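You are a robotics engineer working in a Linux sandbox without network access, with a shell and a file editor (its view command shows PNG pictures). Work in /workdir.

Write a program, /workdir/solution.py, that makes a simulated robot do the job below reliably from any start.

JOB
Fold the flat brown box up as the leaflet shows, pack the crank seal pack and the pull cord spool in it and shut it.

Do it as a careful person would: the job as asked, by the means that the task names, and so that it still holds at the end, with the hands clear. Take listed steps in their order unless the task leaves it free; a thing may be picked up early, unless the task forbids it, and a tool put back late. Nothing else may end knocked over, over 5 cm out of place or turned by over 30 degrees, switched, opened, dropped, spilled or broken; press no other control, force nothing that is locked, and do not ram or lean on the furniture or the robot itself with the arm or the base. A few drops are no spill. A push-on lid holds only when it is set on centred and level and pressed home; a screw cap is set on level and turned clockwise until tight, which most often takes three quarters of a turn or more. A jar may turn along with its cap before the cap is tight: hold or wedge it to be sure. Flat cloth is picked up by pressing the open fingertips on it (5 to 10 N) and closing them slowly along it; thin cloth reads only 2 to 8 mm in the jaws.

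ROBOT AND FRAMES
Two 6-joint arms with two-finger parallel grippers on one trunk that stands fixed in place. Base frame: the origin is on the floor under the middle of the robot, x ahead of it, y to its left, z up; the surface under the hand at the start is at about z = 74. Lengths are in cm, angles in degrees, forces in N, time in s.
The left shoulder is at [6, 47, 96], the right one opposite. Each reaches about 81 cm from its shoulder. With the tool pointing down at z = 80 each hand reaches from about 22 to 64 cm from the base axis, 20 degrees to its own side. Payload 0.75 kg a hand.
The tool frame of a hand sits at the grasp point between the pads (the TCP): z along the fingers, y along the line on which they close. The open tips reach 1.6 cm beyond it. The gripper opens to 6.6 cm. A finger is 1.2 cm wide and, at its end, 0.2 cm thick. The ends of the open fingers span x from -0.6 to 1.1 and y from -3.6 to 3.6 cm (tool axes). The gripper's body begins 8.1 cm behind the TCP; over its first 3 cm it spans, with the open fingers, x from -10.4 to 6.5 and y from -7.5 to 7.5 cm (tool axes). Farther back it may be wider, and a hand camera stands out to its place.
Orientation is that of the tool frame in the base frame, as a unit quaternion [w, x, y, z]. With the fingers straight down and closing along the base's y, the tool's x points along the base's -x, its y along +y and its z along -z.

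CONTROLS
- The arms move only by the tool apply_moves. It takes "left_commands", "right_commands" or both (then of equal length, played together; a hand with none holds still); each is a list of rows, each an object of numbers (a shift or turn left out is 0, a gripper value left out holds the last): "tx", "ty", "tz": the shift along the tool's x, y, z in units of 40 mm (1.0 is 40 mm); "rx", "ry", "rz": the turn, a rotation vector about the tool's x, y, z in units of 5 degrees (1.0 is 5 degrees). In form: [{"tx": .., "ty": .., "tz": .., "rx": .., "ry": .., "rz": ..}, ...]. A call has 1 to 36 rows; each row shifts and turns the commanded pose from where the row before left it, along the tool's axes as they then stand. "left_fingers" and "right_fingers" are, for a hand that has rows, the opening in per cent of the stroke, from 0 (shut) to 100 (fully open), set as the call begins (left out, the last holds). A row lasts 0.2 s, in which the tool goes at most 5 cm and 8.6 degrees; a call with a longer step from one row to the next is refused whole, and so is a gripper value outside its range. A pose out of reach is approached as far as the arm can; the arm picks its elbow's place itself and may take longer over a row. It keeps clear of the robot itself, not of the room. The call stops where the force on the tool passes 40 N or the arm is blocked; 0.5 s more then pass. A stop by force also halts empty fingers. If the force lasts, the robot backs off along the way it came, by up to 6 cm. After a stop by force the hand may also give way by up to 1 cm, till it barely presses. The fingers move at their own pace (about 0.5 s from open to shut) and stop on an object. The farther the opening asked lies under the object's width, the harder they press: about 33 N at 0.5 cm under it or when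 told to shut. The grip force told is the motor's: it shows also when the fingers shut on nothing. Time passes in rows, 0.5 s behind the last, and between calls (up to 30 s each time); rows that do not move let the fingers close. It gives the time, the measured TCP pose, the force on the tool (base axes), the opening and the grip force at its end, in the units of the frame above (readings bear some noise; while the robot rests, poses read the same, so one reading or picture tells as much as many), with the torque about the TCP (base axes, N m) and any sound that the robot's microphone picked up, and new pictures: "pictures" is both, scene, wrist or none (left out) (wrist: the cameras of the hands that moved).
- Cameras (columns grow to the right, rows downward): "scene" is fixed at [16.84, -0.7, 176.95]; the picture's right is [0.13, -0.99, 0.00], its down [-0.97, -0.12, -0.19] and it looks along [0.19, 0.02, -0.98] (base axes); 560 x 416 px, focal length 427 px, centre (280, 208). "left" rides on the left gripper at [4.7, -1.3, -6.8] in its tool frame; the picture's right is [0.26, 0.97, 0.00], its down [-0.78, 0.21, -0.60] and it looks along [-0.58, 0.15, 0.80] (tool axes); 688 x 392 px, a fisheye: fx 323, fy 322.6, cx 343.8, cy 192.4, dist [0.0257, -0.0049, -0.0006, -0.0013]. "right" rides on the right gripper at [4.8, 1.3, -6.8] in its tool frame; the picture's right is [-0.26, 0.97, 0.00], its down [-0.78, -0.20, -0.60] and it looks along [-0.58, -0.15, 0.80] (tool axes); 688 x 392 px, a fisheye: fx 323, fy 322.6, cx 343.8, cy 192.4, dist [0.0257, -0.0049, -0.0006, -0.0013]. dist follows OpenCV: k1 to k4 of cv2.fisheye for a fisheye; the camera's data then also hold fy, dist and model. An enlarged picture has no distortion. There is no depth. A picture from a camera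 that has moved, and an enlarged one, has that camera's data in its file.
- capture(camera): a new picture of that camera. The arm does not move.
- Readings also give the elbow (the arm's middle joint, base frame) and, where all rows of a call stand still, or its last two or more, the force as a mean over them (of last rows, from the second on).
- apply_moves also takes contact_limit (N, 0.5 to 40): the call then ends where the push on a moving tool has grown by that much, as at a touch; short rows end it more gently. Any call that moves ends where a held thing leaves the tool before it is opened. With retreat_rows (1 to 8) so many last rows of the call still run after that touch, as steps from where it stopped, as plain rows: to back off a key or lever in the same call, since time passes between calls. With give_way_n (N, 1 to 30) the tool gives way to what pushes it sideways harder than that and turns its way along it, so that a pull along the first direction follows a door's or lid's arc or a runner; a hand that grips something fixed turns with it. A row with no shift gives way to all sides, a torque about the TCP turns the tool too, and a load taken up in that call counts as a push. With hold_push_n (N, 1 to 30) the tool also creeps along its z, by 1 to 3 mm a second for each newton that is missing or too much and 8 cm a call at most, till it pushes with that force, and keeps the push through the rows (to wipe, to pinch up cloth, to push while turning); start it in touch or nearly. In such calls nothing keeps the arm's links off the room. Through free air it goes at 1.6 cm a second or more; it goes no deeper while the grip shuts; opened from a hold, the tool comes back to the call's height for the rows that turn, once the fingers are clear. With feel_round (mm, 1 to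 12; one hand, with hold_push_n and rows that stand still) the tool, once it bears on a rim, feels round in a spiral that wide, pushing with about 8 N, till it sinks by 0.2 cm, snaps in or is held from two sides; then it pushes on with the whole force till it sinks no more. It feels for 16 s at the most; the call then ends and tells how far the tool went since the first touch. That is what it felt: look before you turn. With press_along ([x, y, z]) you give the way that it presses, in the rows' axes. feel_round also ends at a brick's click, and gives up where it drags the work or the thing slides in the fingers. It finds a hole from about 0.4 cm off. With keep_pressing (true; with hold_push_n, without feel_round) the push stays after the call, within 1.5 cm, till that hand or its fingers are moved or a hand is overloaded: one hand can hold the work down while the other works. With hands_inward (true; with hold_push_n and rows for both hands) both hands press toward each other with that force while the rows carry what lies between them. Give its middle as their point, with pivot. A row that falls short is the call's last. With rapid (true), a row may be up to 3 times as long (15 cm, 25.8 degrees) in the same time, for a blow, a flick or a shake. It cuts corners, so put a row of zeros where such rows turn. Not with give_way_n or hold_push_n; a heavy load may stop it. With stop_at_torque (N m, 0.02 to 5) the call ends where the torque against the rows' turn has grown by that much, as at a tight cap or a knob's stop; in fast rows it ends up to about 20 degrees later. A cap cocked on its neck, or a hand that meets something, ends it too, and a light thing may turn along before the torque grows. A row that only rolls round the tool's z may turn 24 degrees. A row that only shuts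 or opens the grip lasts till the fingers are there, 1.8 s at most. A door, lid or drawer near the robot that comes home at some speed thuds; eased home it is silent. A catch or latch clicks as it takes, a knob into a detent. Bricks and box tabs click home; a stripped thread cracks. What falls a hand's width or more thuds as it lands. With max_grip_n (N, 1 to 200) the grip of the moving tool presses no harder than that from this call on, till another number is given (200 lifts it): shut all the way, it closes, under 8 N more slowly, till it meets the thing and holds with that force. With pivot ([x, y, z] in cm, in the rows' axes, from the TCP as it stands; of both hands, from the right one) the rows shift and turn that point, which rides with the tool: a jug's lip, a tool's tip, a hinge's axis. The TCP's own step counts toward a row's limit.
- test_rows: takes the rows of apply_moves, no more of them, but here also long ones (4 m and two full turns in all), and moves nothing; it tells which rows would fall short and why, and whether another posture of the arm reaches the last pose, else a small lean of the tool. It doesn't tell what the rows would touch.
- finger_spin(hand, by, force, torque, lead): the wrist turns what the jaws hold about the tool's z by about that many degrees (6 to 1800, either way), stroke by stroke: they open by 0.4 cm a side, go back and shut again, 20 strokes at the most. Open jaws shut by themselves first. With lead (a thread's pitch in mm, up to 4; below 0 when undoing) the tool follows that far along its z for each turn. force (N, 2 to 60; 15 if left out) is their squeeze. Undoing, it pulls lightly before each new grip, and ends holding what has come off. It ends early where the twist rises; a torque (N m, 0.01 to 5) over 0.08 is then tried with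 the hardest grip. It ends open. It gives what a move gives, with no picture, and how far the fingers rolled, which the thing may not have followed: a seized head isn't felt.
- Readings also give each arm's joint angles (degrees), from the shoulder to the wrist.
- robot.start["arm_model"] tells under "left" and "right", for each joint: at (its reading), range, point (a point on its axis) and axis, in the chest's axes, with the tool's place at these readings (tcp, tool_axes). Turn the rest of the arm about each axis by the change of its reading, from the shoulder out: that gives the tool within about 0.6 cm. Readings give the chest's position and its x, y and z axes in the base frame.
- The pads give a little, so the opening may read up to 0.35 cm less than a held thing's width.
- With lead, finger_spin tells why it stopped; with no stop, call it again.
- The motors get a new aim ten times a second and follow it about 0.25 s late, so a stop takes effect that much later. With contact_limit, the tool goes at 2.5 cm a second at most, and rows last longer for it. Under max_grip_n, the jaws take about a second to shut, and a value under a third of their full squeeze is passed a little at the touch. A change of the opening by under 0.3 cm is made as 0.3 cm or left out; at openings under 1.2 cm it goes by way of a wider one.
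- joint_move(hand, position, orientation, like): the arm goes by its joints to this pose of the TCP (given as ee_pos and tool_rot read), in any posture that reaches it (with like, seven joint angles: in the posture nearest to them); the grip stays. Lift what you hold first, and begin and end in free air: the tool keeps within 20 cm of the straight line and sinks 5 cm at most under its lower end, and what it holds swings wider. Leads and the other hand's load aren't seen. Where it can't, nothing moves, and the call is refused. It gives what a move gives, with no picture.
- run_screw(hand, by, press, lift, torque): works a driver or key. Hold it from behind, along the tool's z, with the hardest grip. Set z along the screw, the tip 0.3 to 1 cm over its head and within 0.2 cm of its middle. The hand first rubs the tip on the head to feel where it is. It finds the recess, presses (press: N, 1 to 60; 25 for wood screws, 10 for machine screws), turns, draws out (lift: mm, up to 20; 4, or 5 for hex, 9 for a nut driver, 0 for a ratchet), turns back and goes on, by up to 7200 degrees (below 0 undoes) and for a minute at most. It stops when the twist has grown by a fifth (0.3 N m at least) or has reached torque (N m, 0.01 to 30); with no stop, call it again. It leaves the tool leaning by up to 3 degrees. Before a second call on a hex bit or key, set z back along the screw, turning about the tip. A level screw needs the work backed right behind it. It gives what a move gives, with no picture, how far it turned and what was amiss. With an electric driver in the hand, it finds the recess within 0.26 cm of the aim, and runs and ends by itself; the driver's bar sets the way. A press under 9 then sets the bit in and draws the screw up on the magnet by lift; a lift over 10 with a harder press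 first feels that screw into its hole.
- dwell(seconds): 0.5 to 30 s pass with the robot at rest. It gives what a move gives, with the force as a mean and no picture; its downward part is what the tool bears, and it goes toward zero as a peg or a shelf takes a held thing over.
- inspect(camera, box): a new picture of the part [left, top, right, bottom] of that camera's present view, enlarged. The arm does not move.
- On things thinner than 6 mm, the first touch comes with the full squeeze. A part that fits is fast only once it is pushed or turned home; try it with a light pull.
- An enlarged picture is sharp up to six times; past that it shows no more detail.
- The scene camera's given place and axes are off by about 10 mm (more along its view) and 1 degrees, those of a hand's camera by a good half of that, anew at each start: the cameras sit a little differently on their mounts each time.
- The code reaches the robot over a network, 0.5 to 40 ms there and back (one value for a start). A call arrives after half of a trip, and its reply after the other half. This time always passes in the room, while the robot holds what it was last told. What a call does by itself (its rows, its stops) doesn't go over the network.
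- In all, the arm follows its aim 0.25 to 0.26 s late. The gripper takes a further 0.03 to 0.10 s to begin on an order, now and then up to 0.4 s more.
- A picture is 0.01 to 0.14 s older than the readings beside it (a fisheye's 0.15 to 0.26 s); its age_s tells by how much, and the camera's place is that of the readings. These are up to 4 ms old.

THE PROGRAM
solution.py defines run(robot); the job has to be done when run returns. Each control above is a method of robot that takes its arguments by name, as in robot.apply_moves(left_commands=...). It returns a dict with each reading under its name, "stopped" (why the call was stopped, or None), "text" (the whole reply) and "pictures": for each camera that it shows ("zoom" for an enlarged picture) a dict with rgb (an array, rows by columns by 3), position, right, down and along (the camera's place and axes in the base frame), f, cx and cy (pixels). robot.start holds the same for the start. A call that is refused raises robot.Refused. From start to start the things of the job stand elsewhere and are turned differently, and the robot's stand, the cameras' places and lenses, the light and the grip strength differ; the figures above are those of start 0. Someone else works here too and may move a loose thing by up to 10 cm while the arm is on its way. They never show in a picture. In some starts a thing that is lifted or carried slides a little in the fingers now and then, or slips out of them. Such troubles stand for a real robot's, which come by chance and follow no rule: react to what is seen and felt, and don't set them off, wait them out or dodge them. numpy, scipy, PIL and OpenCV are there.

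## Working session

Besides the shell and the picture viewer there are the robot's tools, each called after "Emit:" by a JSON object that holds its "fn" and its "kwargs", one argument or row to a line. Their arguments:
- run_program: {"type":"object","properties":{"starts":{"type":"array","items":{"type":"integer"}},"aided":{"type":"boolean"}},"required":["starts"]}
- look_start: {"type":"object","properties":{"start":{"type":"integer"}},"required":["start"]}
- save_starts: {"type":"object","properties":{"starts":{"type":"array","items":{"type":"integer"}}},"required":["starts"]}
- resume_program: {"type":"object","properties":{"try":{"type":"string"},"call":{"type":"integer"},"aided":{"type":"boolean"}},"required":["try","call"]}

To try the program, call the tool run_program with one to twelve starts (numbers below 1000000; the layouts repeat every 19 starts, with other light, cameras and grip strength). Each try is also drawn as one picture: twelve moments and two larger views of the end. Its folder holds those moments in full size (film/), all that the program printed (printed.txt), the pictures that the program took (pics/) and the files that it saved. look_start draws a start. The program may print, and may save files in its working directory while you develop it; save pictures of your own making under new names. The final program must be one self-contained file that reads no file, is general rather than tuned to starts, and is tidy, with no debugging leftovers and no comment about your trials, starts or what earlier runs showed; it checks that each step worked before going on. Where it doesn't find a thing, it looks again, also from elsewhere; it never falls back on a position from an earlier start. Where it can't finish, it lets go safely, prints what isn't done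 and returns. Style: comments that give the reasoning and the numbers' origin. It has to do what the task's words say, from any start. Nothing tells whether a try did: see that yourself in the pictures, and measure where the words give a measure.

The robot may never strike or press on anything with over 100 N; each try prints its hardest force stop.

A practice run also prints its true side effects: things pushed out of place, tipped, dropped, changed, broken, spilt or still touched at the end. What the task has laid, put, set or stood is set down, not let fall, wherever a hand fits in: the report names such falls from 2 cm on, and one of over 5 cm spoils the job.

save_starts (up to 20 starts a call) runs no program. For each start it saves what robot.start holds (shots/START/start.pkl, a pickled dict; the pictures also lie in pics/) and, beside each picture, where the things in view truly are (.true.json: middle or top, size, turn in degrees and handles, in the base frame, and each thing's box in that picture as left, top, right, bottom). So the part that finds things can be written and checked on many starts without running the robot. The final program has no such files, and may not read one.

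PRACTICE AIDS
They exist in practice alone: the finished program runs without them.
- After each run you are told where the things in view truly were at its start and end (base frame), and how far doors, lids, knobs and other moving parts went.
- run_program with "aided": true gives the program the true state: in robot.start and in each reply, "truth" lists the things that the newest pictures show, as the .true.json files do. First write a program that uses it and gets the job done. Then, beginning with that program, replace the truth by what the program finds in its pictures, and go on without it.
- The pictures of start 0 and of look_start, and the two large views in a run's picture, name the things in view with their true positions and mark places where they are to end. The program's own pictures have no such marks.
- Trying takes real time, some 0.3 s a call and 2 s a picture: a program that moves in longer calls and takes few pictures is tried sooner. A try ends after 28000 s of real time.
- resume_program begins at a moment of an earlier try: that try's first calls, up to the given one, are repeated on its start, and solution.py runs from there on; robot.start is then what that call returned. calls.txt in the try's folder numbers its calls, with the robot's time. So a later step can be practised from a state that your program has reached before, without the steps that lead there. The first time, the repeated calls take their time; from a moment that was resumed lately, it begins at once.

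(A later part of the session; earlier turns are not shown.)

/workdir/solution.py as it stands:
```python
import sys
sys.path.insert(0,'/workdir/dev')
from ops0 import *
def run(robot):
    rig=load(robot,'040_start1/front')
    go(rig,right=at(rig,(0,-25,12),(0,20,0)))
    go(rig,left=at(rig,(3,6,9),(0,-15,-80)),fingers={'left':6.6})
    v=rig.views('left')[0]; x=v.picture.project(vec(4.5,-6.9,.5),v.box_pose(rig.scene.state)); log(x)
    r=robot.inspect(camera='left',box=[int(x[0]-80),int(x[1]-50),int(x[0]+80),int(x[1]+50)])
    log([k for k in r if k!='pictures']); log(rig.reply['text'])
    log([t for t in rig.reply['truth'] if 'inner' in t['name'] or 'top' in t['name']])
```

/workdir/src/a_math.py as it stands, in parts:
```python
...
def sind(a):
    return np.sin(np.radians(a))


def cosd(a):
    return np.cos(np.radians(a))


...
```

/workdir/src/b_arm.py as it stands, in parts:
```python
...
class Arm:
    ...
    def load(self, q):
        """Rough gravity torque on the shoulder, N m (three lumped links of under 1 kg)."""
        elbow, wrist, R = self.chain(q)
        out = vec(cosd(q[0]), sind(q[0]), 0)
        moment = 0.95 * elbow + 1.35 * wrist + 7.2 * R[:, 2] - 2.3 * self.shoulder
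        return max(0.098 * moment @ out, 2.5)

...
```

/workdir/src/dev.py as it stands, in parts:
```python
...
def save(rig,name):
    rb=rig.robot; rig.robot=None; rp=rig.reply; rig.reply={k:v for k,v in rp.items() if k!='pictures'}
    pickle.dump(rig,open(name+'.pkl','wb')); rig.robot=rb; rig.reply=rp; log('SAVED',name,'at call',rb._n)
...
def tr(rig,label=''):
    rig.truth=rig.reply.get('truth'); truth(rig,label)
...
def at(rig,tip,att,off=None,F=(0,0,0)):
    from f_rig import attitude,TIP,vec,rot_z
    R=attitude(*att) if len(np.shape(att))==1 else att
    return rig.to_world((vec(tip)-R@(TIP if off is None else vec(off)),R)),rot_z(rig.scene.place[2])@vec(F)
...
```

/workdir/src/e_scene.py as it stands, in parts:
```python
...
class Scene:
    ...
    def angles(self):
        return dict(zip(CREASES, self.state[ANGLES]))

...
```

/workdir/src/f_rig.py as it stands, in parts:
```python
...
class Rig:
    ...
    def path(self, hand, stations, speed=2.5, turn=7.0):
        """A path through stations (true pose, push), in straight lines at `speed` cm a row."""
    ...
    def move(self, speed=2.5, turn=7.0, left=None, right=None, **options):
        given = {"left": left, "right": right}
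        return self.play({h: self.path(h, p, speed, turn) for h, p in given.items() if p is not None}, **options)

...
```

```bash
cd /workdir; cat src/d_card.py src/e_scene.py src/e_room.py src/f_rig.py
```

```text
from c_cam import *  #dev


# ---------------------------------------------------------------- the box

# The box frame has its origin on the table under the middle of the bottom panel, with v along
# the blank toward the lid and u across it. Outlines (cm) are measured on the flat blank.
CARD = 0.3
HALF_U, HALF_V, WALL = 8.65, 7.65, 5.8
LID_HALF, LID_LENGTH = 8.2, 14.31


def both_halves(half):
    return half + [(-u, v) for u, v in reversed(half)]


def make_panels():
    """name: (parent, point on its crease, crease axis for folding up, outline)."""
    to_front, to_back = (-1, 0, 0), (1, 0, 0)
    panels = {
        "bottom": (None, (0, 0), to_back, both_halves([(8.65, -7.65), (8.65, 7.65)])),
        "front": ("bottom", (0, -7.65), to_front, both_halves([(8.8, -13.47), (8.8, -7.65)])),
        "top": ("front", (0, -13.47), to_front, both_halves([(8.33, -14.15), (8.36, -13.47)])),
        "inner": ("top", (0, -14.15), to_front, both_halves(
            [(3.0, -19.77), (3.25, -20.07), (6.3, -20.07), (6.52, -19.77), (8.05, -19.77), (8.33, -14.15)])),
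        "back": ("bottom", (0, 7.65), to_back, both_halves([(8.63, 7.65), (8.63, 13.44)])),
        "lid": ("back", (0, 13.44), to_back, both_halves([(8.2, 13.44), (8.2, 27.75)])),
        "flap": ("lid", (0, 27.75), to_back, both_halves([(7.7, 27.75), (6.5, 32.67)])),
    }
    side = [(8.65, -7.36), (14.42, -7.36), (14.42, 7.36), (8.65, 7.36)]
    ear = [(8.97, 7.32), (14.22, 7.32), (14.22, 11.31), (13.2, 13.31), (8.97, 13.31)]
    wing = [(8.2, 14.15), (9.15, 14.35), (10.0, 14.9), (11.1, 16.03), (12.12, 17.6), (13.12, 19.57),
            (13.12, 25.1), (8.2, 27.07)]
    for s, mark in ((1, "+"), (-1, "-")):
        def flip(outline, t=1):
            return [(s * u, t * v) for u, v in outline][::s * t]
        panels["side" + mark] = ("bottom", (s * 8.65, 0), (0, -s, 0), flip(side))
        panels["front ear" + mark] = ("side" + mark, (0, -7.32), to_front, flip(ear, -1))
        panels["back ear" + mark] = ("side" + mark, (0, 7.32), to_back, flip(ear))
        panels["wing" + mark] = ("lid", (s * 8.2, 0), (0, -s, 0), flip(wing))
    return panels


PANELS = make_panels()
CREASES = list(PANELS)[1:]
SLOTS = [[(s * 4.765 + a * 1.835, -6.98 + b * 0.24) for a, b in ((-1, -1), (-1, 1), (1, 1), (1, -1))]
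         for s in (1, -1)]


def fold(angles):
    """Pose of each panel in the box frame; a panel's flat (u, v, height over mid-card) is its own frame."""
    poses = {"bottom": (vec(0, 0, CARD / 2), np.eye(3))}
    for name in CREASES:
        parent, (u, v), axis, _ = PANELS[name]
        R = rot_x(axis[0] * angles[name]) if axis[0] else rot_y(axis[1] * angles[name])
        poses[name] = compose(poses[parent], (vec(u, v, 0) - R @ vec(u, v, 0), R))
    return poses


def on_panel(angles, name, u, v, height=0.0):
    p, R = fold(angles)[name]
    return p + R @ vec(u, v, height)


def edge_samples():
    """Points along every panel's outline and the slots: panel number, place, direction."""
    rows = []
    for i, (name, panel) in enumerate(PANELS.items()):
        for outline in [panel[3]] + (SLOTS if name == "bottom" else []):
            for a, b in zip(vec(outline), np.roll(vec(outline), -1, 0)):
                length = norm(b - a)
                if length > 0.9:
                    for t in np.linspace(0.25, length - 0.25, max(2, int(length / 0.6))):
                        rows.append(np.r_[i, a + (b - a) * t / length, 0, (b - a) / length, 0])
    rows = np.array(rows)
    return rows[:, 0].astype(int), rows[:, 1:4], rows[:, 4:7]


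EDGE_PANEL, EDGE_POINT, EDGE_ALONG = edge_samples()


def stacked(angles):
    poses = list(fold(angles).values())
    return np.array([p for p, _ in poses]), np.array([R for _, R in poses])


def inside(outline, points):
    a = vec(outline)
    b = np.roll(a, -1, 0)
    x, y = points[:, :1], points[:, 1:2]
    crosses = (a[:, 1] > y) != (b[:, 1] > y)
    at = a[:, 0] + (y - a[:, 1]) * (b[:, 0] - a[:, 0]) / (b[:, 1] - a[:, 1] + 1e-12)
    return (crosses & (x < at)).sum(1) % 2 == 1


def card_hits(angles, eye, points):
    """For rays from the eye through the points: how far along (1 = at the point) each panel is met."""
    hits = np.full((len(points), len(PANELS)), np.inf)
    for i, ((name, (p, R)), panel) in enumerate(zip(fold(angles).items(), PANELS.values())):
        o, d = (eye - p) @ R, (points - eye) @ R
        t = -o[2] / np.where(np.abs(d[:, 2]) < 1e-9, 1e-9, d[:, 2])
        at = o[:2] + t[:, None] * d[:, :2]
        met = (t > 0) & inside(panel[3], at)
        if name == "bottom":
            met &= ~(inside(SLOTS[0], at) | inside(SLOTS[1], at))
        hits[met, i] = t[met]
    return hits


def silhouette(picture, pose, angles, reach):
    """Match the model's outline against the table in a picture (pose: camera in the box frame).

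    Returns the matched points (panel number, place on it), their pixels and normals, and the
    panel numbers of all the points that should have shown.
    """
    shifts, turns = stacked(angles)
    R = turns[EDGE_PANEL]
    along = np.einsum("nij,nj->ni", R, EDGE_ALONG)
    face = R[:, :, 2]
    outward = np.cross(along, face)
    middle = shifts[EDGE_PANEL] + np.einsum("nij,nj->ni", R, EDGE_POINT)
    # Of the card's two faces, the one whose edge lies farther out makes the outline.
    beyond = np.cross(along, middle - pose[0])
    beyond *= np.sign((beyond * outward).sum(1))[:, None] / np.linalg.norm(beyond, axis=1)[:, None]
    height = np.sign((beyond * face).sum(1)) * CARD / 2
    points = middle + height[:, None] * face
    x, n = picture.across(points, along, beyond, pose)
    rows, columns = picture.light.shape
    shows = (np.isinf(card_hits(angles, pose[0], points + 0.2 * beyond)).all(1)
             & ((points - pose[0]) @ pose[1][:, 2] > 1)
             & (x > 3).all(1) & (x < (columns - 4, rows - 4)).all(1))
    good, seen = picture.card_edges(x[shows], n[shows], reach)
    local = EDGE_POINT + height[:, None] * (0, 0, 1)
    return EDGE_PANEL[shows][good], local[shows][good], seen[good], n[shows][good], EDGE_PANEL[shows]


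def table_map(views, cell=0.5):
    """The table from above, x from 0 to 80 and y from -60 to 80: +1 card, -1 table, 0 anything else."""
    x, y = np.meshgrid(np.arange(0, 80, cell), np.arange(-60, 80, cell), indexing="ij")
    points = np.stack([x, y, np.full_like(x, TABLE + CARD)], -1)
    votes = np.zeros_like(x)
    for picture, pose in views:
        pixels = picture.project(points, pose)
        warmth = picture.sample(picture.warmth, pixels, 0)
        lit = (picture.sample(picture.light, pixels, 0) > 110) & ((points - pose[0]) @ pose[1][:, 2] > 1)
        votes += lit * ((warmth > 0.11) * 1.0 - (warmth < -0.04))
    return np.clip(votes, -1, 1).astype(np.float32)


def find_blank(views, cell=0.5):
    """Best match of the flat blank's shape anywhere on the table: score (up to 1) and (x, y, yaw)."""
    half = int(38 / cell)
    seen = cv2.copyMakeBorder(table_map(views, cell), half, half, half, half, cv2.BORDER_CONSTANT, value=0)
    best = (-1, None)
    for yaw in range(-180, 180, 3):
        shape = np.zeros((2 * half + 1,) * 2, np.uint8)
        for panel in PANELS.values():
            outline = vec(panel[3]) @ rot_z(yaw)[:2, :2].T / cell + half
            cv2.fillPoly(shape, [np.int32(np.round(outline[:, ::-1] * 16))], 1, shift=4)
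        # Card just inside the outline and table just outside it count alike, so that a plain
        # brown floor or wall scores nothing.
        ring = cv2.getStructuringElement(cv2.MORPH_ELLIPSE, (13, 13))
        outer, inner = cv2.dilate(shape, ring) - shape, shape - 0.8 * cv2.erode(shape, ring)
        pattern = (inner / inner.sum() - outer / outer.sum()).astype(np.float32) / 2
        _, score, _, (j, i) = cv2.minMaxLoc(cv2.matchTemplate(seen, pattern, cv2.TM_CCORR))
        if score > best[0]:
            best = (score, vec(i * cell, j * cell - 60, yaw))
    return best


def box_pose(place):
    return vec(place[0], place[1], TABLE), rot_z(place[2])
from d_card import *  #dev


# ---------------------------------------------------------------- what is known

N_ERRORS = len(ERROR_SPREAD)
PART = {"left": slice(0, N_ERRORS), "right": slice(N_ERRORS, 2 * N_ERRORS),
        "scene": slice(2 * N_ERRORS, 2 * N_ERRORS + 6)}
PLACE = slice(2 * N_ERRORS + 6, 2 * N_ERRORS + 9)
ANGLES = slice(PLACE.stop, PLACE.stop + len(CREASES))
# What the error model leaves unexplained in a single picture (cm, degrees): play in the joints.
PICTURE_SPREAD = vec(0.08, 0.08, 0.08, 0.2, 0.2, 0.2)


class View:
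    """A picture, the camera that took it and, for a hand's camera, the arm's angles then."""

    def __init__(self, camera, data, arm=None):
        self.camera, self.picture, self.arm = camera, Picture(data), arm
        self.q = arm.q.copy() if arm else None
        self.slack = np.zeros(6)

    def world_pose(self, state):
        errors = state[PART[self.camera]]
        return self.arm.camera_pose(self.q, errors) if self.arm else nudge(self.picture.pose, errors)

    def box_pose(self, state):
        return compose(invert(box_pose(state[PLACE])), self.world_pose(state))


class Scene:
    """A Kalman filter over the errors of arms and cameras, the box's place and its creases."""

    def __init__(self, arms):
        self.arms = arms
        self.state = np.zeros(ANGLES.stop)
        self.cov = np.diag(np.r_[ERROR_SPREAD, ERROR_SPREAD, 1, 1, 1.5, 1, 1, 1, 3, 3, 4,
                                 [0.2] * len(CREASES)] ** 2)
        self.adopt(self.state)

    def adopt(self, state):
        self.state = state
        for hand, arm in self.arms.items():
            arm.errors = state[PART[hand]]

    @property
    def place(self):
        return self.state[PLACE]

    @property
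    def angles(self):
        return dict(zip(CREASES, self.state[ANGLES]))

    def doubt(self, crease):
        i = ANGLES.start + CREASES.index(crease)
        return self.cov[i, i] ** 0.5

    def expect(self, crease, angle, spread):
        """Forget what was known of a crease: it has been moved to about this angle."""
        i = ANGLES.start + CREASES.index(crease)
        self.state[i], self.cov[i], self.cov[:, i] = angle, 0, 0
        self.cov[i, i] = spread ** 2

    def unsettle(self, shift, turn, place=None):
        """The box may have slid and turned by about this much (from `place`, if given)."""
        if place is not None:
            self.state[PLACE] = place
        self.cov[PLACE, PLACE] += np.diag(vec(shift, shift, turn) ** 2)

    def learn_mount(self, view):
        found = fit_mount(view.picture, view.arm)
        if found is None:
            return False
        seen, information = found
        rows = np.eye(len(self.state))[PART[view.camera]][6:12]
        # The finger's measured shape is itself good to about 0.3 mm and 0.2 degrees.
        noise = np.linalg.inv(information + 1e-3 * np.eye(6)) + np.diag(vec(0.03, 0.03, 0.05, 0.2, 0.2, 0.2) ** 2)
        gain = self.cov @ rows.T @ np.linalg.inv(rows @ self.cov @ rows.T + noise)
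        self.adopt(self.state + gain @ (seen - rows @ self.state))
        self.cov = self.cov - gain @ rows @ self.cov
        return True

    def evidence(self, view, state, matches, scale):
        """One picture's normal equations on the state, with its own slack eliminated."""
        panel, local, seen, normals, _ = matches
        base = view.box_pose(state)

        def residuals(y):
            shifts, turns = stacked(dict(zip(CREASES, y[6:])))
            points = shifts[panel] + np.einsum("nij,nj->ni", turns[panel], local)
            return ((view.picture.project(points, nudge(base, y[:6])) - seen) * normals).sum(1)

        r, J = jacobian(residuals, np.r_[view.slack, state[ANGLES]])
        H, g = robust_step(r, J, scale)
        chain = np.zeros((len(H), len(state)))
        chain[6:, ANGLES] = np.eye(len(CREASES))
        for i in np.r_[PART[view.camera], PLACE]:
            p, R = view.box_pose(state + 1e-3 * (np.arange(len(state)) == i))
            chain[:6, i] = np.r_[p - base[0], rotvec(R @ base[1].T)] / 1e-3
        own = np.diag(1 / PICTURE_SPREAD ** 2)
        inverse, pull, link = np.linalg.inv(H[:6, :6] + own), g[:6] + own @ view.slack, H[:6] @ chain
        return (chain.T @ H @ chain - link.T @ inverse @ link, chain.T @ g - link.T @ inverse @ pull,
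                lambda step: view.slack - inverse @ (pull + link @ step), r)

    def fit(self, views, reaches, first=None):
        """Fit the state to the pictures without adopting it.

        Returns the state, its covariance, and per panel how many outline points fit within a
        pixel or so and how many should have shown.
        """
        prior = np.linalg.inv(self.cov)
        state = (self.state if first is None else first).copy()
        for view in views:
            view.slack = np.zeros(6)
        for reach in reaches:
            angles = dict(zip(CREASES, state[ANGLES]))
            matches = [silhouette(v.picture, nudge(v.box_pose(state), v.slack), angles, reach) for v in views]
            for _ in range(2):
                parts = [self.evidence(v, state, m, max(0.5, reach / 5)) for v, m in zip(views, matches)]
                H = prior + sum(p[0] for p in parts)
                step = -np.linalg.solve(H, prior @ (state - self.state) + sum(p[1] for p in parts))
                state = state + step
                for view, part in zip(views, parts):
                    view.slack = part[2](step)
        fitting = sum(np.bincount(m[0][np.abs(p[3]) < 1.2], minlength=len(PANELS)) for m, p in zip(matches, parts))
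        due = sum(np.bincount(m[4], minlength=len(PANELS)) for m in matches)
        return state, np.linalg.inv(H), fitting, due

    def update(self, views, reaches=(20, 12, 7, 4, 2.5), firsts=(None,), least=25):
        """Adopt the best fit from these first guesses, if at least `least` points bear it out."""
        state, cov, fitting, due = max((self.fit(views, reaches, f) for f in firsts), key=lambda f: f[2].sum())
        self.fitting, self.due = dict(zip(PANELS, fitting)), dict(zip(PANELS, due))
        if fitting.sum() < least:
            return False
        self.adopt(state)
        self.cov = cov
        return True
from e_scene import *  #dev


# ---------------------------------------------------------------- keeping clear

def finger_points(opening, depths):
    """Points on the four long edges of both fingers, so far behind their ends (tool frame)."""
    d = vec(depths)[:, None]
    x = np.hstack([-0.08 - 0.353 * d, 0.9 + 0.208 * d])
    y = opening / 2 + np.hstack([0.096 * d, 0.256 + 0.41 * d])
    return np.array([(x[k, i], s * y[k, j], 1.6 - d[k, 0])
                     for k in range(len(d)) for i in (0, 1) for j in (0, 1) for s in (1, -1)])


def hand_balls(side, opening):
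    """Balls (x, y, z, radius in the tool frame) that cover a hand behind its fingers' blades."""
    balls = [(x, s * (opening / 2 + 1.5), z, 1.3) for s in (1, -1) for x in (-1.3, 0, 1.5) for z in (-5, -7)]
    balls += [(x, y, -9.1, 1.3) for x in (-0.8, 0.8) for y in np.linspace(-6.5, 6.5, 7)]
    balls += [(5.3, -1.3 * side, -8.3, 1.2), (3.2, -1.3 * side, -9, 1.0)]
    balls += [(-1.2, 0, -12, 3.2), (-5.2, 0, -13, 2.0), (-8.7, 0, -12.3, 3.0), (0, 0, -16.3, 4.2), (0, 0, -20, 3.6)]
    return vec(balls)


def arm_balls(arm, q, opening, blades=True):
    """The hand and forearm at motor angles q as balls in the base frame."""
    elbow, wrist, R = arm.chain(q + arm.offsets(q))
    balls = hand_balls(arm.side, opening)
    if blades:
        points = finger_points(opening, np.arange(0, 5.7, 0.7))
        balls = np.vstack([balls, np.c_[points, np.zeros(len(points))]])
    balls[:, :3] = wrist + R[:, 2] * HAND + balls[:, :3] @ R.T
    t = np.linspace(0.15, 1, 7)[:, None]
    return np.vstack([balls, np.c_[wrist + t * (elbow - wrist), np.full(7, 3.4)]])


def outline_planes(outline):
    hull = cv2.convexHull(np.float32(outline))[:, 0].astype(float)
    along = np.roll(hull, -1, 0) - hull
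    normals = np.c_[along[:, 1], -along[:, 0]] / np.linalg.norm(along, axis=1)[:, None]
    return normals, (normals * hull).sum(1)


PANEL_PLANES = {name: outline_planes(panel[3]) for name, panel in PANELS.items()}


def card_gaps(points, angles):
    """Distance of points (box frame) from each panel's card."""
    gaps = {}
    for name, (p, R) in fold(angles).items():
        local = (points - p) @ R
        normals, offsets = PANEL_PLANES[name]
        beyond = np.maximum((local[:, :2] @ normals.T - offsets).max(1), 0)
        gaps[name] = np.hypot(beyond, np.maximum(np.abs(local[:, 2]) - CARD / 2, 0))
    return gaps


def ball_gap(a, b):
    return (cdist(a[:, :3], b[:, :3]) - a[:, 3:] - b[:, 3]).min()


def plate_gap(balls):
    """The robot refuses to bring a hand within x < 17.8 and z < 83.4, where its own deck is."""
    dx, dz = balls[:, 0] - 17.9, balls[:, 2] - 83.5
    return (np.where((dx > 0) | (dz > 0), np.hypot(np.maximum(dx, 0), np.maximum(dz, 0)), np.maximum(dx, dz))
            - balls[:, 3]).min()


def attitude(lean_u, lean_v, roll):
    """Fingers down, turned by `roll` about the upright, then leant so that they point toward +u and +v.

    At roll 0 the jaws close along v and the hand's camera is on the -u side.
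    """
    return rot((lean_v, -lean_u, 0)) @ rot_z(roll) @ DOWN
from e_room import *  #dev


# ---------------------------------------------------------------- moving

class Rig:
    """Both arms, moved by true poses, and the cameras."""

    def __init__(self, robot):
        self.robot, self.reply = robot, robot.start
        self.arms = {hand: Arm(hand, robot.start) for hand in HANDS}
        self.scene = Scene(self.arms)

    def take(self, reply):
        self.reply = reply
        for arm in self.arms.values():
            arm.read(reply)

    def play(self, paths, fingers=None, wait=0, free=False, **options):
        """Run paths of motor angles (hand: list) together; False if the robot cut them short.

        fingers gives openings in cm; wait adds rows at rest; free says that nothing is touched
        on the way, so that the joints' lag can be learned from it.
        """
        count = max(max(len(path) for path in paths.values()) + wait, 1)
        paths = {hand: list(path) + [path[-1] if path else (self.arms[hand].goal, self.arms[hand].push)] * (count - len(path))
                 for hand, path in paths.items()}
        for hand, width in (fingers or {}).items():
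            options[hand + "_fingers"] = float(np.clip(100 * width / 6.6, 0, 100))
        for i in range(0, count, 36):
            before = {hand: self.arms[hand].q for hand in paths}
            rows = {hand + "_commands": self.arms[hand].rows(path[i:i + 36]) for hand, path in paths.items()}
            self.take(self.robot.apply_moves(**rows, **options))
            trace(self, paths)  #dev
            if self.reply["stopped"] or "out of reach" in self.reply["text"]:
                for hand in paths:
                    self.arms[hand].resync()
                return False
        if free:
            for hand in paths:
                self.arms[hand].learn_lag(self.arms[hand].q - before[hand])
        return True

    def path(self, hand, stations, speed=2.5, turn=7.0):
        """A path through stations (true pose, push), in straight lines at `speed` cm a row."""
        arm = self.arms[hand]
        path = [(arm.goal, arm.push)]
        for pose, push in stations:
            q, before = path[-1]
            leg = arm.straight(q, pose, speed, turn)
            leg += leg[-1:] * (int(norm(push - before) / 3) + 1 - len(leg))
            path += [(q, before + (push - before) * (i + 1) / len(leg)) for i, q in enumerate(leg)]
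        return path[1:]

    def move(self, speed=2.5, turn=7.0, left=None, right=None, **options):
        given = {"left": left, "right": right}
        return self.play({h: self.path(h, p, speed, turn) for h, p in given.items() if p is not None}, **options)

    def views(self, *cameras):
        return [View(c, self.robot.capture(camera=c)["pictures"][c], self.arms.get(c)) for c in cameras]

    def to_world(self, pose):
        return compose(box_pose(self.scene.place), pose)

    def tip(self, hand):
        """Where the middle of the fingertips truly is, in the box frame."""
        p, R = compose(invert(box_pose(self.scene.place)), self.arms[hand].true_pose())
        return p + R @ TIP
```

```bash
cd /workdir; cat runs/041_start1/log.txt | cut -c1-1500; cat dev/last.sh; ls runs/041_start1 runs/041_start1/pics
```

```text
#2 t421.7 R[ -0. -25.  12.] e[ 0.06  0.24 -0.02] F[ 5  3 -1] o0.0
#3 t424.4 L[3. 6. 9.] e[-0.05  0.33 -0.18] F[-5  6  0] o6.6
[304.52 190.07]
['stopped', 'text', '4.12 times; it has an f, cx and cy of its own', 'truth']
time_s: 424.4
left_ee_pos: [35.2, 8.99, 84.75]
left_tool_rot: [0.082, 0.612, 0.778, -0.117]
left_contact_force: [-5.2, 6.0, 0.1]
left_wrist_torque: [-0.05, -0.02, 0.04]
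left_opening: 6.57
left_finger_force: 0.1
left_joint angles: [47.7, 26.3, 0.0, 96.7, 16.0, 46.5, -38.9]
left_elbow: [18.5, 33.19, 120.29]
right_ee_pos: [32.28, -23.33, 87.75]
right_tool_rot: [-0.013, 0.056, 0.981, 0.187]
right_contact_force: [4.9, 3.5, -2.6]
right_wrist_torque: [-0.1, 0.16, 0.09]
right_opening: 0.0
right_finger_force: 23.5
right_joint angles: [31.7, 3.9, 0.0, 125.9, 28.1, 42.3, 18.6]
right_elbow: [12.8, -42.8, 125.49]
left joints allow a turn about the tool's z of: [130.0, -210.0]
chest position: [-0.0, 0.01, 96.01]
chest axes: [[1.0, 0.0, 0.0], [0.0, 1.0, 0.0], [0.0, 0.0, 1.0]]
[{'name': 'flat brown box wall top', 'centre': [32.0, -5.0, 80.1], 'moves': 'turns', 'axis': [-1.0, 0.0, 0.0], 'pivot': [32.0, -5.3, 80.0], 'now': 69.7, 'shut_open': [90.0, 0.0]}, {'name': 'flat brown box inner wall', 'centre': [32.0, -4.6, 77.3], 'handles': [[32.0, -4.5, 75.3]], 'moves': 'turns', 'axis': [-1.0, 0.0, 0.0], 'pivot': [32.0, -4.7, 80.2], 'now': 108.8, 'shut_open': [90.0, 0.0]}]
d=$(ls -d /workdir/runs/* | tail -1); grep -B${1:-1} "TRUTH\|SAVED\|LOOK\|stopped" $d/log.txt | grep -v "^--" | sed "s/'//g; s/front /f/g; s/back /b/g; s/, 74.[12]//; s/[+-][fb]ear: 8[89].[0-9],\? \?//g" | cut -c1-${2:-220}; f=$(ls $d/pics | grep png | tail -1); [ -n "$f" ] && cp $d/pics/$f /workdir/pics/z.png
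runs/041_start1:
calls.txt
dyn.jsonl
film
film.png
log.txt
pics
printed.txt
solution.py

runs/041_start1/pics:
231_left.json
231_left.png
232_zoom.json
232_zoom.png
```

```bash
cd /workdir; cat runs/040_start1/log.txt | cut -c1-330 | head -60; cat runs/040_start1/solution.py; grep -n "" runs/039_start1/log.txt | cut -c1-330 | tail -45
```

```text
#2 t411.6 L[-0. 25. 12.] e[ 0.11 -0.28  0.18] F[ 5 -3 -3] o0.0
#3 t412.8 R[-0.  -7.1 10. ] e[-0.34  0.03 -0.22] F[-1  0 -4] o0.0
#4 t414.0 R[-0.  -7.1  7. ] e[-0.4  -0.02 -0.14] F[1 1 2] o0.0
#5 t415.5 R[-0.   -7.1   6.15] e[-0.41 -0.07 -0.01] F[-2 -2 12] o0.0
TRUTH ('top', 4) ([32.0, 2.3, 74.1], 0.0, 0) {'wall top': 69.6, 'inner wall': 109.0, 'front wall': 89.9, '-front ear': 89.6, '+front ear': 89.6, '-side': 88.4, '+side': 90.0, '-back ear': 87.2, '+back ear': 88.2}
#6 t416.9 R[-0.   -7.1   6.15] e[-0.39 -0.05 -0.02] F[ 2  2 20] o0.0
TRUTH ('top', 9) ([32.0, 2.3, 74.1], 0.0, 0) {'wall top': 69.6, 'inner wall': 109.0, 'front wall': 90.0, '-front ear': 89.6, '+front ear': 89.6, '-side': 88.4, '+side': 90.0, '-back ear': 87.2, '+back ear': 88.2}
#7 t418.4 R[-0.   -7.1   6.15] e[-0.37 -0.07 -0.02] F[ 1  4 26] o0.0
TRUTH ('top', 15) ([32.0, 2.3, 74.1], 0.0, 0) {'wall top': 69.8, 'inner wall': 108.7, 'front wall': 89.9, '-front ear': 89.6, '+front ear': 89.6, '-side': 88.3, '+side': 90.0, '-back ear': 87.2, '+back ear': 88.2}
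#8 t420.1 R[-0.  -7.1 10. ] e[-0.34 -0.09 -0.22] F[ 0  1 -3] o0.0
TRUTH off ([32.0, 2.3, 74.2], 0.0, 0) {'wall top': 69.7, 'inner wall': 108.8, 'front wall': 89.8, '-front ear': 89.6, '+front ear': 89.6, '-side': 88.3, '+side': 90.0, '-back ear': 87.2}
SAVED front at call 8
#9 t421.3 R[-0. -1. 10.] e[-0.05 -0.19 -0.16] F[-4 -7  1] o0.0
#10 t422.8 R[-0.  -1.   1.5] e[-0.02  0.02 -0.07] F[1 1 2] o0.0
#11 t425.3 R[-0.  -1.   0.3] e[-0.07 -0.01 -0.07] F[ 6  9 22] o0.0
#12 t426.3 L[-0.   30.47  9.8 ] e[-0.1  -0.04  0.19] F[1 0 3] o6.6
#13 t427.8 L[-0.   29.87  2.  ] e[-0.14  0.01 -0.11] F[2 0 3] o6.6
#14 t429.0 L[-0.   29.87  0.8 ] e[-0.28 -0.02 -0.06] F[ 1  4 12] o6.6
#15 t430.3 L[-0.   29.47  0.8 ] e[-0.21  0.09 -0.05] F[-7 15 15] o6.6
TRUTH press ([32.0, 2.3, 74.1], 0.0, 0) {'inner wall': 108.8, 'front wall': 89.8, 'wall top': 69.5, '+front ear': 89.6, '-front ear': 89.6, '+side': 90.0, '-side': 88.3, '+back ear': 88.2, '-back ear': 87.2}
#16 t435.5 L[-0.   27.5   5.01] e[-0.26  0.15 -0.2 ] F[ 0  5 -4] o6.6
TRUTH lift ([32.0, 2.0, 74.1], 0.0, 0) {'lid flap': 44.7, 'inner wall': 108.7, 'front wall': 89.8, 'wall top': 69.5, '+front ear': 89.6, '-front ear': 89.6, '+side': 90.0, '-side': 88.3, 'lid': 1.6, '+back ear': 88.2, '-back ear': 87.2}
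#17 t437.8 L[-0.   30.07  2.22] e[-0.06 -0.16  0.05] F[ 4 -1 -5] o6.6
TRUTH off ([32.0, 2.0, 74.1], 0.0, 0) {'lid flap': 18.8, 'inner wall': 108.6, 'front wall': 89.8, 'wall top': 69.5, '+front ear': 89.6, '-front ear': 89.6, '+side': 90.0, '-side': 88.3, '+back ear': 88.2, '-back ear': 87.2}
#18 t439.2 L[-0.   31.3   4.39] e[-0.28 -0.14 -0.11] F[ 1 -1  2] o6.6
#19 t441.3 L[-0.   29.1   2.44] e[-0.37 -0.08 -0.12] F[-4  1  3] o6.6
TRUTH under ([32.0, 2.0, 74.1], 0.0, 0) {'lid flap': 18.8, 'inner wall': 108.5, 'front wall': 89.8, 'wall top': 69.5, '+front ear': 89.6, '-front ear': 89.6, '+side': 90.0, '-side': 88.3, '+back ear': 88.2, '-back ear': 87.2}
#20 t444.2 L[-0.   23.83 12.79] e[-0.17  0.23 -0.28] F[-1  0 -6] o6.6
TRUTH 30 ([32.0, 2.0, 74.1], 0.0, 0) {'lid flap': 27.1, 'inner wall': 108.5, 'front wall': 89.8, 'wall top': 69.5, '+front ear': 89.6, '-front ear': 89.6, '+side': 90.0, '-side': 88.3, 'lid': 13.7, '+back ear': 88.2, '-back ear': 87.2, 'back wall': 16.3}
#21 t451.6 L[ 0.    1.21 23.06] e[ 0.09  0.21 -0.15] F[-4  5  0] o6.6
TRUTH up ([31.9, 2.0, 74.1], 0.0, 0) {'lid flap': 22.4, 'inner wall': 108.3, 'front wall': 89.8, 'wall top': 69.5, '+front ear': 89.6, '-front ear': 89.6, '+side': 89.9, '-side': 88.3, 'back wall': 90.4, '+back ear': 90.0, '-back ear': 90.0, 'lid': 11.1}
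#22 t455.0 L[-0.   25.01 19.96] e[-0.05  0.2  -0.19] F[ 3 -2 -2] o6.6
TRUTH off ([31.9, 2.0, 74.1], 0.0, 0) {'inner wall': 108.2, 'front wall': 89.8, 'lid flap': 20.6, 'wall top': 69.6, '+front ear': 89.6, '-front ear': 89.6, '+side': 89.9, '-side': 88.3, '+back ear': 89.4, '-back ear': 88.8, 'back wall': 37.8}
TRUTH  ([31.9, 2.0, 74.1], 0.0, 0) {'inner wall': 108.2, 'front wall': 89.8, 'lid flap': 20.6, 'wall top': 69.6, '+front ear': 89.6, '-front ear': 89.6, '+side': 89.9, '-side': 88.3, '+back ear': 89.4, '-back ear': 88.8, 'back wall': 37.8}
SAVED e at call 23
import sys
sys.path.insert(0,'/workdir/dev')
from ops0 import *
def run(robot):
    rig=load(robot,'039_start1/e')
    go(rig,left=at(rig,(0,25,12),(0,-20,0)))
    H=lambda z,f=0: at(rig,(0,-7.1,z),(0,0,0),F=(0,0,-f))
    go(rig,right=H(10),fingers={'right':0}); rig.move(1,right=[H(7)],free=True)
    for f in (4,9,15): rig.move(.4,right=[H(6.15,f)],wait=2); tr(rig,('top',f))
    rig.move(1,right=[H(10)]); tr(rig,'off'); save(rig,'front')
    hold(rig,'right',(0,-1),(0,15,0),20)
    pry(rig,'left',1,32.67,5.5,N=10,strokes=[(50,8)]*3,done=lambda A:A['flap']>5); need(rig.scene.angles['flap']>5)
    back_push(rig); snap(rig,p=(0,12,6)); save(rig,'e')
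5:TRUTH press ([32.1, 2.0, 74.1], 0.0, 0) {'+back ear': 88.3, '-back ear': 87.3, '+side': 87.6, '-side': 85.9, '-front ear': 86.7, '+front ear': 87.5}
6:#6 t356.2 R[ -0.   -16.23   2.82] e[-0.28  1.48  0.73] F[ 1  0 -4] o6.6
7:TRUTH lift ([32.1, 2.1, 74.1], 0.0, 0) {'+back ear': 88.3, '-back ear': 87.3, '-front ear': 86.7, '+front ear': 87.5, '+side': 87.6, '-side': 85.9}
8:#7 t358.1 R[ -0.   -17.17   1.41] e[0.17 0.07 0.04] F[ 3  4 -4] o6.6
9:TRUTH off ([32.1, 2.1, 74.1], 0.0, 0) {'+back ear': 88.3, '-back ear': 87.3, '+side': 87.6, '-side': 85.9, '+front ear': 87.5, '-front ear': 86.7}
10:#8 t359.0 R[ -0.   -16.97   0.8 ] e[-0.22 -0.26 -0.1 ] F[-7 -8  8] o6.6
11:#9 t360.6 R[ -0.   -16.57   0.8 ] e[-0.14  0.24  0.05] F[ -3 -15  -3] o6.6
12:TRUTH press ([32.1, 2.1, 74.1], 0.0, 0) {'+back ear': 88.3, '-back ear': 87.3, 'front wall': 0.8, '+side': 87.6, '-side': 85.9, '+front ear': 87.5, '-front ear': 86.7}
13:#10 t366.3 R[ -0.   -14.35   5.55] e[-0.08 -0.06 -0.13] F[ 0 -7 -1] o6.6
14:TRUTH lift ([32.1, 2.2, 74.1], 0.0, 0) {'inner wall': 15.0, '+back ear': 88.3, '-back ear': 87.3, 'wall top': 30.6, 'front wall': 1.7, '+front ear': 87.4, '-front ear': 86.7, '+side': 87.6, '-side': 85.9}
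15:#11 t369.1 R[ -0.   -17.17   2.4 ] e[-0.04 -0.01  0.04] F[ 4  4 -4] o6.6
16:TRUTH off ([32.1, 2.2, 74.1], 0.0, 0) {'inner wall': 2.8, 'wall top': 12.5, '+back ear': 88.3, '-back ear': 87.3, 'front wall': 0.6, '+side': 87.6, '-side': 85.9, '+front ear': 87.4, '-front ear': 86.7}
17:#12 t370.4 R[ -0.   -18.47   4.62] e[-0.03 -0.05 -0.07] F[1 1 2] o6.6
18:#13 t372.6 R[ -0.   -16.27   2.67] e[-0.01 -0.19  0.06] F[-3 -2  4] o6.6
19:TRUTH under ([32.1, 2.2, 74.1], 0.0, 0) {'inner wall': 2.8, 'wall top': 12.5, '+back ear': 88.3, '-back ear': 87.3, 'front wall': 0.6, '+side': 87.6, '-side': 85.9, '+front ear': 87.4, '-front ear': 86.7}
20:#14 t374.7 R[ -0.   -13.35   6.87] e[ 0.17 -0.12 -0.02] F[ 0 -4 -6] o6.6
21:TRUTH 30 ([32.1, 2.2, 74.1], 0.0, 0) {'inner wall': 10.2, '+back ear': 88.3, 'wall top': 26.0, '-back ear': 87.3, 'front wall': 14.7, '+front ear': 87.4, '+side': 87.6, '-front ear': 86.7, '-side': 85.9}
22:#15 t381.1 R[-0.   -3.96 11.55] e[-0.15  0.03 -0.03] F[-4 -5  3] o6.6
23:TRUTH up ([32.1, 2.2, 74.1], 0.0, 0) {'inner wall': 7.2, '+back ear': 88.2, '-back ear': 87.3, 'wall top': 20.4, 'front wall': 86.8, '+side': 87.6, '-side': 85.8, '-front ear': 89.2, '+front ear': 89.3}
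24:#16 t383.8 R[ -0.   -16.47   8.12] e[ 0.03 -0.06  0.03] F[ 5  4 -4] o6.6
25:TRUTH off ([32.1, 2.2, 74.1], 0.0, 0) {'inner wall': 3.3, '+back ear': 88.2, '-back ear': 87.3, 'wall top': 13.1, '+side': 87.6, 'front wall': 45.3, '-side': 85.8, '+front ear': 88.9, '-front ear': 89.2}
26:SAVED up at call 16
27:#17 t386.2 R[ -0.   -19.05   4.35] e[-0.02 -0.09  0.07] F[-4 -2  2] o6.6
28:#18 t392.9 R[-0.   -5.43  5.05] e[-0.26 -0.33 -0.33] F[-3 -4  4] o6.6
29:TRUTH 90 ([32.1, 2.2, 74.1], 0.0, 0) {'wall top': 75.8, 'inner wall': 14.7, 'front wall': 87.2, '+back ear': 88.2, '-back ear': 87.2, '-front ear': 91.2, '+front ear': 89.4, '+side': 87.9, '-side': 86.8}
30:#19 t394.3 R[-0.   -5.41  4.05] e[-0.24 -0.29 -0.26] F[-5 -5  3] o5.7
31:TRUTH 110 ([32.1, 2.2, 74.1], 0.0, 0) {'wall top': 93.9, 'inner wall': 15.2, 'front wall': 87.4, '+back ear': 88.2, '-front ear': 92.0, '+front ear': 90.6, '-back ear': 87.2, '+side': 90.1, '-side': 90.5}
32:#20 t395.4 R[-0.   -5.71  3.32] e[-0.19 -0.21 -0.09] F[-5 -6  5] o4.8
33:TRUTH 128 ([32.1, 2.2, 74.1], 0.0, 0) {'inner wall': 35.2, 'wall top': 92.0, 'front wall': 87.8, '+back ear': 88.2, '+front ear': 89.5, '-front ear': 90.8, '-back ear': 87.2, '+side': 90.1, '-side': 90.6}
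34:#21 t396.6 R[-0.   -6.2   2.54] e[-0.18 -0.19 -0.02] F[-5 -5  5] o3.8
35:TRUTH 146 ([32.1, 2.2, 74.1], 0.0, 0) {'inner wall': 48.6, 'front wall': 88.7, 'wall top': 97.1, '+front ear': 89.5, '+back ear': 88.2, '-front ear': 89.5, '-back ear': 87.2, '+side': 90.1, '-side': 90.3}
36:#22 t397.7 R[-0.   -6.79  2.13] e[-0.22  0.07  0.13] F[-5 -3  5] o2.5
37:TRUTH 162 ([32.1, 2.2, 74.1], 0.0, 0) {'inner wall': 63.2, 'front wall': 89.0, 'wall top': 97.2, '+front ear': 89.6, '-front ear': 89.6, '+back ear': 88.2, '-back ear': 87.2, '+side': 90.1, '-side': 90.3}
38:#23 t398.8 R[-0.   -7.46  1.89] e[-0.2   0.23  0.56] F[3 9 4] o0.8
39:TRUTH 180 ([32.1, 2.2, 74.1], 0.0, 0) {'inner wall': 109.6, 'front wall': 90.0, 'wall top': 70.5, '+front ear': 89.6, '+back ear': 88.2, '-front ear': 89.6, '-back ear': 87.2, '+side': 90.0, '-side': 88.3}
40:TRUTH ('held', 0.82, None) ([32.1, 2.2, 74.1], 0.0, 0) {'inner wall': 109.6, 'front wall': 90.0, 'wall top': 70.5, '+front ear': 89.6, '+back ear': 88.2, '-front ear': 89.6, '-back ear': 87.2, '+side': 90.0, '-side': 88.3}
41:TRUTH ('held', 0.82, None) ([32.1, 2.2, 74.1], 0.0, 0) {'inner wall': 109.6, 'front wall': 90.0, 'wall top': 70.5, '+front ear': 89.6, '+back ear': 88.2, '-front ear': 89.6, '-back ear': 87.2, '+side': 90.0, '-side': 88.4}
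42:TRUTH  ([32.1, 2.2, 74.1], 0.0, 0) {'inner wall': 109.6, 'front wall': 90.0, 'wall top': 70.5, '+front ear': 89.6, '+back ear': 88.2, '-front ear': 89.6, '-back ear': 87.2, '+side': 90.0, '-side': 88.4}
43:#27 t405.3 R[-0.   -7.32  1.87] e[0.02 0.13 0.18] F[ 3  4 -2] o3.0
44:TRUTH open ([32.1, 2.2, 74.1], 0.0, 0) {'inner wall': 109.3, 'front wall': 89.9, 'wall top': 69.4, '+front ear': 89.6, '+back ear': 88.2, '-front ear': 89.6, '-back ear': 87.2, '+side': 90.0, '-side': 88.4}
45:#28 t406.8 R[-0.   -7.32  8.87] e[-0.29  0.03 -0.17] F[ 0 -1 -4] o3.0
46:TRUTH off ([32.1, 2.2, 74.1], 0.0, 0) {'wall top': 69.4, '+back ear': 88.2, '-back ear': 87.2, 'inner wall': 109.2, 'front wall': 89.9, '-front ear': 89.6, '+front ear': 89.6, '+side': 90.0, '-side': 88.4}
47:#29 t409.8 L[-0.   4.5 10. ] e[0.08 0.12 0.03] F[-1  1 -4] o0.0
48:TRUTH  ([32.0, 2.3, 74.1], 0.0, 0) {'wall top': 69.4, 'inner wall': 109.2, 'front wall': 89.9, '+front ear': 89.6, '-front ear': 89.6, '+back ear': 88.2, '-back ear': 87.2, '+side': 90.0, '-side': 88.4}
49:SAVED e at call 30
```

```bash
cd /workdir; cat >> dev/ops0.py <<'E'
def roll(rig,up=.1):
    def I(psi,r): 
        t=psi/2; return vec(-7.65+.68*sind(t),5.97+.68*cosd(t))+r*vec(sind(psi),cosd(psi))+.15*vec(-cosd(psi),sind(psi))+vec(0,up)
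    def P(p,tilt,op,F=(0,0,0)): return at(rig,(0,*p),(0,tilt,0),(.41,op/2,1.6),F=F)
    T=lambda psi,f: f*vec(0,cosd(psi),-sind(psi))
    a0=rig.scene.angles['front']; W=lambda a,r=10.3: vec(-7.65-r*cosd(a)-.5,r*sind(a))
    rig.move(1.5,right=[P(W(a0-8,14)+(-1,0),35,6.6),P(W(a0-8),35,6.6)])
    rig.move(.7,right=[P(W(a),35,6.6) for a in np.linspace(a0,88,5)]+[P(I(p,4.6),35-p/18,6.6,T(p,4)) for p in (15,30,45,60,75,90)],wait=2); tr(rig,90)
    for psi,r,tilt in ((110,4.6,20),(128,4.6,8),(146,4.6,0),(162,4.4,-2)):
        i=I(psi,r); op=(i[0]+8.1)/cosd(tilt)
        rig.move(.5,right=[P(i,tilt,op,T(psi,3))],fingers={'right':op},wait=1); tr(rig,psi)
    save(rig,'pre')
    Q=lambda z,f=0: at(rig,(0,-7.33,z),(0,0,0),F=(0,0,-f))
    rig.move(.5,right=[Q(1.9)],fingers={'right':0},wait=2); tr(rig,'pinch')
    for z,f in ((1.6,6),(1.3,12),(1.1,20)):
        rig.move(.3,right=[Q(z,f)],wait=1); tr(rig,('down',f))
    rig.move(.5,right=[Q(1.4)],fingers={'right':3},wait=2); tr(rig,'open')
    rig.move(1.5,right=[Q(9)]); tr(rig,'off')
E
cat > solution.py <<'E'
import sys
sys.path.insert(0,'/workdir/dev')
from ops0 import *
def run(robot):
    rig=load(robot,'039_start1/up')
    roll(rig); save(rig,'e')
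E
```

```text
(no output)
```

Emit:
{"fn": "resume_program", "kwargs": {
  "try": "039_start1",
  "call": 161,
  "aided": true
}}

```text
start 1: the program ran to its end; ended at 406 s after 12 calls; force stops 1, the hardest at 40 N; side effects: pb is still touched; picture: runs/042_start1/film.png
truly, at the start (base frame, cm): flat brown box middle [32.0, 11.5, 74.1], turned 2.0 degrees; crank seal pack middle [30.2, -30.9, 74.9], turned -1.0 degrees; flat brown box inside top [32.0, 11.6, 74.3], turned 2.0 degrees; pull cord spool middle [34.4, -18.1, 75.0], turned -73.0 degrees; flat brown box front wall middle [32.4, 0.9, 74.1], turned to -0.0 degrees (shut 90.0, open 0.0); flat brown box wall top middle [32.4, -2.3, 74.1], turned to -0.0 degrees (shut 90.0, open 0.0); flat brown box left front ear middle [20.8, 0.9, 74.1], turned to -0.0 degrees (shut 90.0, open 0.0); flat brown box left side middle [20.5, 11.1, 74.1], turned to -0.0 degrees (shut 90.0, open 0.0); flat brown box inner wall middle [32.5, -5.5, 74.1], turned to -0.0 degrees (shut 90.0, open 0.0); flat brown box right front ear middle [43.9, 1.5, 74.1], turned to -0.0 degrees (shut 90.0, open 0.0); flat brown box right side middle [43.6, 11.8, 74.1], turned to -0.0 degrees (shut 90.0, open 0.0); flat brown box back wall middle [31.7, 22.0, 74.1], turned to -0.0 degrees (shut 90.0, open 0.0); flat brown box left back ear middle [20.2, 21.4, 74.1], turned to 0.0 degrees (shut 90.0, open 0.0); flat brown box right back ear middle [43.3, 22.1, 74.1], turned to 0.0 degrees (shut 90.0, open 0.0); flat brown box lid middle [31.4, 32.1, 74.1], turned to 0.0 degrees (shut 90.0, open 0.0); flat brown box left lid wing middle [21.0, 32.1, 74.1], turned to 0.0 degrees (shut 90.0, open 0.0)
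truly, at the end (base frame, cm): flat brown box middle [32.1, 2.2, 74.1], turned 0.0 degrees; crank seal pack middle [30.2, -30.9, 74.9], turned -1.0 degrees; flat brown box inside top [32.1, 2.3, 74.3], turned 0.0 degrees; pull cord spool middle [45.6, -29.6, 75.0], turned -73.0 degrees; flat brown box wall top middle [32.1, -5.2, 80.0], turned to 77.6 degrees (shut 90.0, open 0.0); flat brown box back wall middle [32.1, 12.8, 74.2], turned to 0.2 degrees (shut 90.0, open 0.0); flat brown box right back ear middle [37.8, 9.6, 77.0], turned to 88.2 degrees (shut 90.0, open 0.0); flat brown box left back ear middle [26.3, 9.6, 77.1], turned to 87.2 degrees (shut 90.0, open 0.0); flat brown box inner wall middle [32.1, -4.8, 77.2], turned to 101.6 degrees (shut 90.0, open 0.0); flat brown box front wall middle [32.1, -5.5, 77.1], turned to 89.7 degrees (shut 90.0, open 0.0); flat brown box left front ear middle [26.3, -5.2, 77.1], turned to 89.6 degrees (shut 90.0, open 0.0); flat brown box right front ear middle [37.8, -5.2, 77.0], turned to 89.6 degrees (shut 90.0, open 0.0); flat brown box right side middle [40.7, 2.2, 77.1], turned to 90.1 degrees (shut 90.0, open 0.0); flat brown box left side middle [23.4, 2.2, 77.1], turned to 88.7 degrees (shut 90.0, open 0.0); flat brown box lid middle [32.1, 22.8, 74.2], turned to -0.3 degrees (shut 90.0, open 0.0); flat brown box right lid wing middle [42.5, 23.1, 74.2], turned to 0.3 degrees (shut 90.0, open 0.0)
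truly, parts that move: flat brown box front wall turns from 90 (shut) to 0 (open) degrees: -0 at the start, -0 to 90.5 on the way, 89.7 at the end; flat brown box wall top turns from 90 (shut) to 0 (open) degrees: -0 at the start, -0.3 to 97.3 on the way, 77.6 at the end; flat brown box left front ear turns from 90 (shut) to 0 (open) degrees: -0 at the start, -0 to 91.7 on the way, 89.6 at the end; flat brown box left side turns from 90 (shut) to 0 (open) degrees: -0 at the start, -0 to 90.7 on the way, 88.7 at the end; flat brown box inner wall turns from 90 (shut) to 0 (open) degrees: -0 at the start, -0.2 to 109 on the way, 101.6 at the end; flat brown box right front ear turns from 90 (shut) to 0 (open) degrees: -0 at the start, -0 to 90.6 on the way, 89.6 at the end; flat brown box right side turns from 90 (shut) to 0 (open) degrees: -0 at the start, -0 to 90.2 on the way, 90.1 at the end; flat brown box back wall turns from 90 (shut) to 0 (open) degrees: -0 at the start, -0 to 0.3 on the way, 0.2 at the end
```

```bash
cd /workdir; sh dev/last.sh 1 260
```

```text
#3 t392.9 R[-0.   -5.43  5.05] e[-0.22 -0.34 -0.35] F[-2 -4  4] o6.6
TRUTH 90 ([32.1, 2.2], 0.0, 0) {wall top: 76.3, inner wall: 14.7, fwall: 86.9, -bear: 87.2, -fear: 90.9, +side: 87.8, -side: 86.8}
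#4 t394.2 R[-0.   -5.41  4.05] e[-0.19 -0.25 -0.28] F[-6 -6  5] o5.7
TRUTH 110 ([32.1, 2.2], 0.0, 0) {wall top: 93.9, inner wall: 15.2, fwall: 87.2, +fear: 90.6, -fear: 91.7, -bear: 87.2, +side: 90.2, -side: 90.5}
#5 t395.4 R[-0.   -5.71  3.32] e[-0.19 -0.26 -0.08] F[-5 -6  5] o4.8
TRUTH 128 ([32.1, 2.2], 0.0, 0) {wall top: 91.8, inner wall: 35.5, fwall: 87.8, +fear: 90.2, -fear: 90.9, -bear: 87.2, +side: 90.2, -side: 90.7}
#6 t396.5 R[-0.   -6.2   2.54] e[-0.18 -0.22 -0.06] F[-4 -5  4] o3.8
TRUTH 146 ([32.1, 2.2], 0.0, 0) {inner wall: 49.2, fwall: 88.7, wall top: 97.2, -bear: 87.2, +side: 90.2, -side: 90.6}
#7 t397.7 R[-0.   -6.79  2.08] e[-0.22  0.07  0.12] F[-5 -3  5] o2.5
TRUTH 162 ([32.1, 2.2], 0.0, 0) {inner wall: 63.1, fwall: 89.0, wall top: 97.3, -bear: 87.2, +side: 90.2, -side: 90.6}
SAVED pre at call 7
#8 t399.0 R[-0.   -7.33  1.9 ] e[-0.19  0.36  0.43] F[3 6 1] o1.4
TRUTH pinch ([32.1, 2.2], 0.0, 0) {inner wall: 97.5, fwall: 89.5, wall top: 74.0, -bear: 87.2, +side: 90.1, -side: 88.7}
#9 t400.4 R[-0.   -7.33  1.6 ] e[-0.19  0.24  0.73] F[-3 -4 22] o1.0
TRUTH (down, 6) ([32.1, 2.2], 0.0, 0) {inner wall: 109.0, fwall: 90.5, wall top: 68.9, +fear: 90.1, -fear: 90.2, -bear: 87.2, +side: 90.1, -side: 88.7}
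#10 t401.7 R[-0.   -7.33  1.3 ] e[-0.13  0.14  0.96] F[-1  0 29] o0.8
TRUTH (down, 12) ([32.1, 2.2], 0.0, 0) {inner wall: 106.5, fwall: 90.0, wall top: 73.7, -bear: 87.2, +side: 90.1, -side: 88.5}
#11 t403.0 R[-0.   -7.33  1.1 ] e[-0.14  0.12  1.12] F[-3 -2 35] o0.8
TRUTH (down, 20) ([32.1, 2.2], 0.0, 0) {inner wall: 103.4, fwall: 90.0, wall top: 76.9, -bear: 87.2, +side: 90.1, -side: 88.6}
#12 t403.9 R[-0.   -7.33  1.4 ] e[-0.58 -0.74 -1.17] F[-1 -1  7] o3.0 stopped in row 2 (right hand): the force on the tool passed its limit at 40 N (the readings are from after the stop); the commanded pose is now the measured one
TRUTH open ([32.1, 2.2], 0.0, 0) {fwall: 89.7, inner wall: 101.7, wall top: 77.4, -bear: 87.2, +side: 90.1, -side: 88.7}
#13 t405.6 R[-0.   -7.33  9.  ] e[-0.31  0.13 -0.06] F[ 0 -2 -4] o3.0
TRUTH off ([32.1, 2.2], 0.0, 0) {wall top: 77.6, -bear: 87.2, inner wall: 101.6, fwall: 89.7, +side: 90.1, -side: 88.7}
SAVED e at call 13ls: cannot access '/workdir/runs/042_start1/pics': No such file or directory
```

```bash
cd /workdir; cat > solution.py <<'E'
import sys
sys.path.insert(0,'/workdir/dev')
from ops0 import *
def run(robot):
    rig=load(robot,'042_start1/pre')
    Q=lambda z,f=0: at(rig,(0,-7.33,z),(0,0,0),F=(0,0,-f))
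    rig.move(.5,right=[Q(1.9)],fingers={'right':0},wait=10); tr(rig,'pinch')
    rig.move(.5,right=[Q(2.2)],fingers={'right':0},wait=3,max_grip_n=10); tr(rig,('soft',rig.reply['right_finger_force']))
    for z,f in ((2.0,5),(1.8,10),(1.6,14),(1.4,16)):
        rig.move(.3,right=[Q(z,f)],wait=1); tr(rig,('down',f,rig.reply['right_finger_force']))
    rig.move(.5,right=[Q(1.9)]); tr(rig,'relax')
    rig.move(.5,right=[Q(1.9)],fingers={'right':3},wait=2,max_grip_n=200); tr(rig,'open')
    rig.move(1.5,right=[Q(9)]); tr(rig,'off')
    H=lambda z,f=0: at(rig,(0,-7.1,z),(0,0,0),F=(0,0,-f))
    rig.move(1,right=[H(7)],fingers={'right':0},wait=2)
    for f in (4,9,15): rig.move(.4,right=[H(6.15,f)],wait=2); tr(rig,('top',f))
    rig.move(1,right=[H(10)]); tr(rig,'off'); save(rig,'front')
E
sed -i 's/ls \$d\/pics |/ls $d\/pics 2>\/dev\/null |/' dev/last.sh
```

```text
(no output)
```

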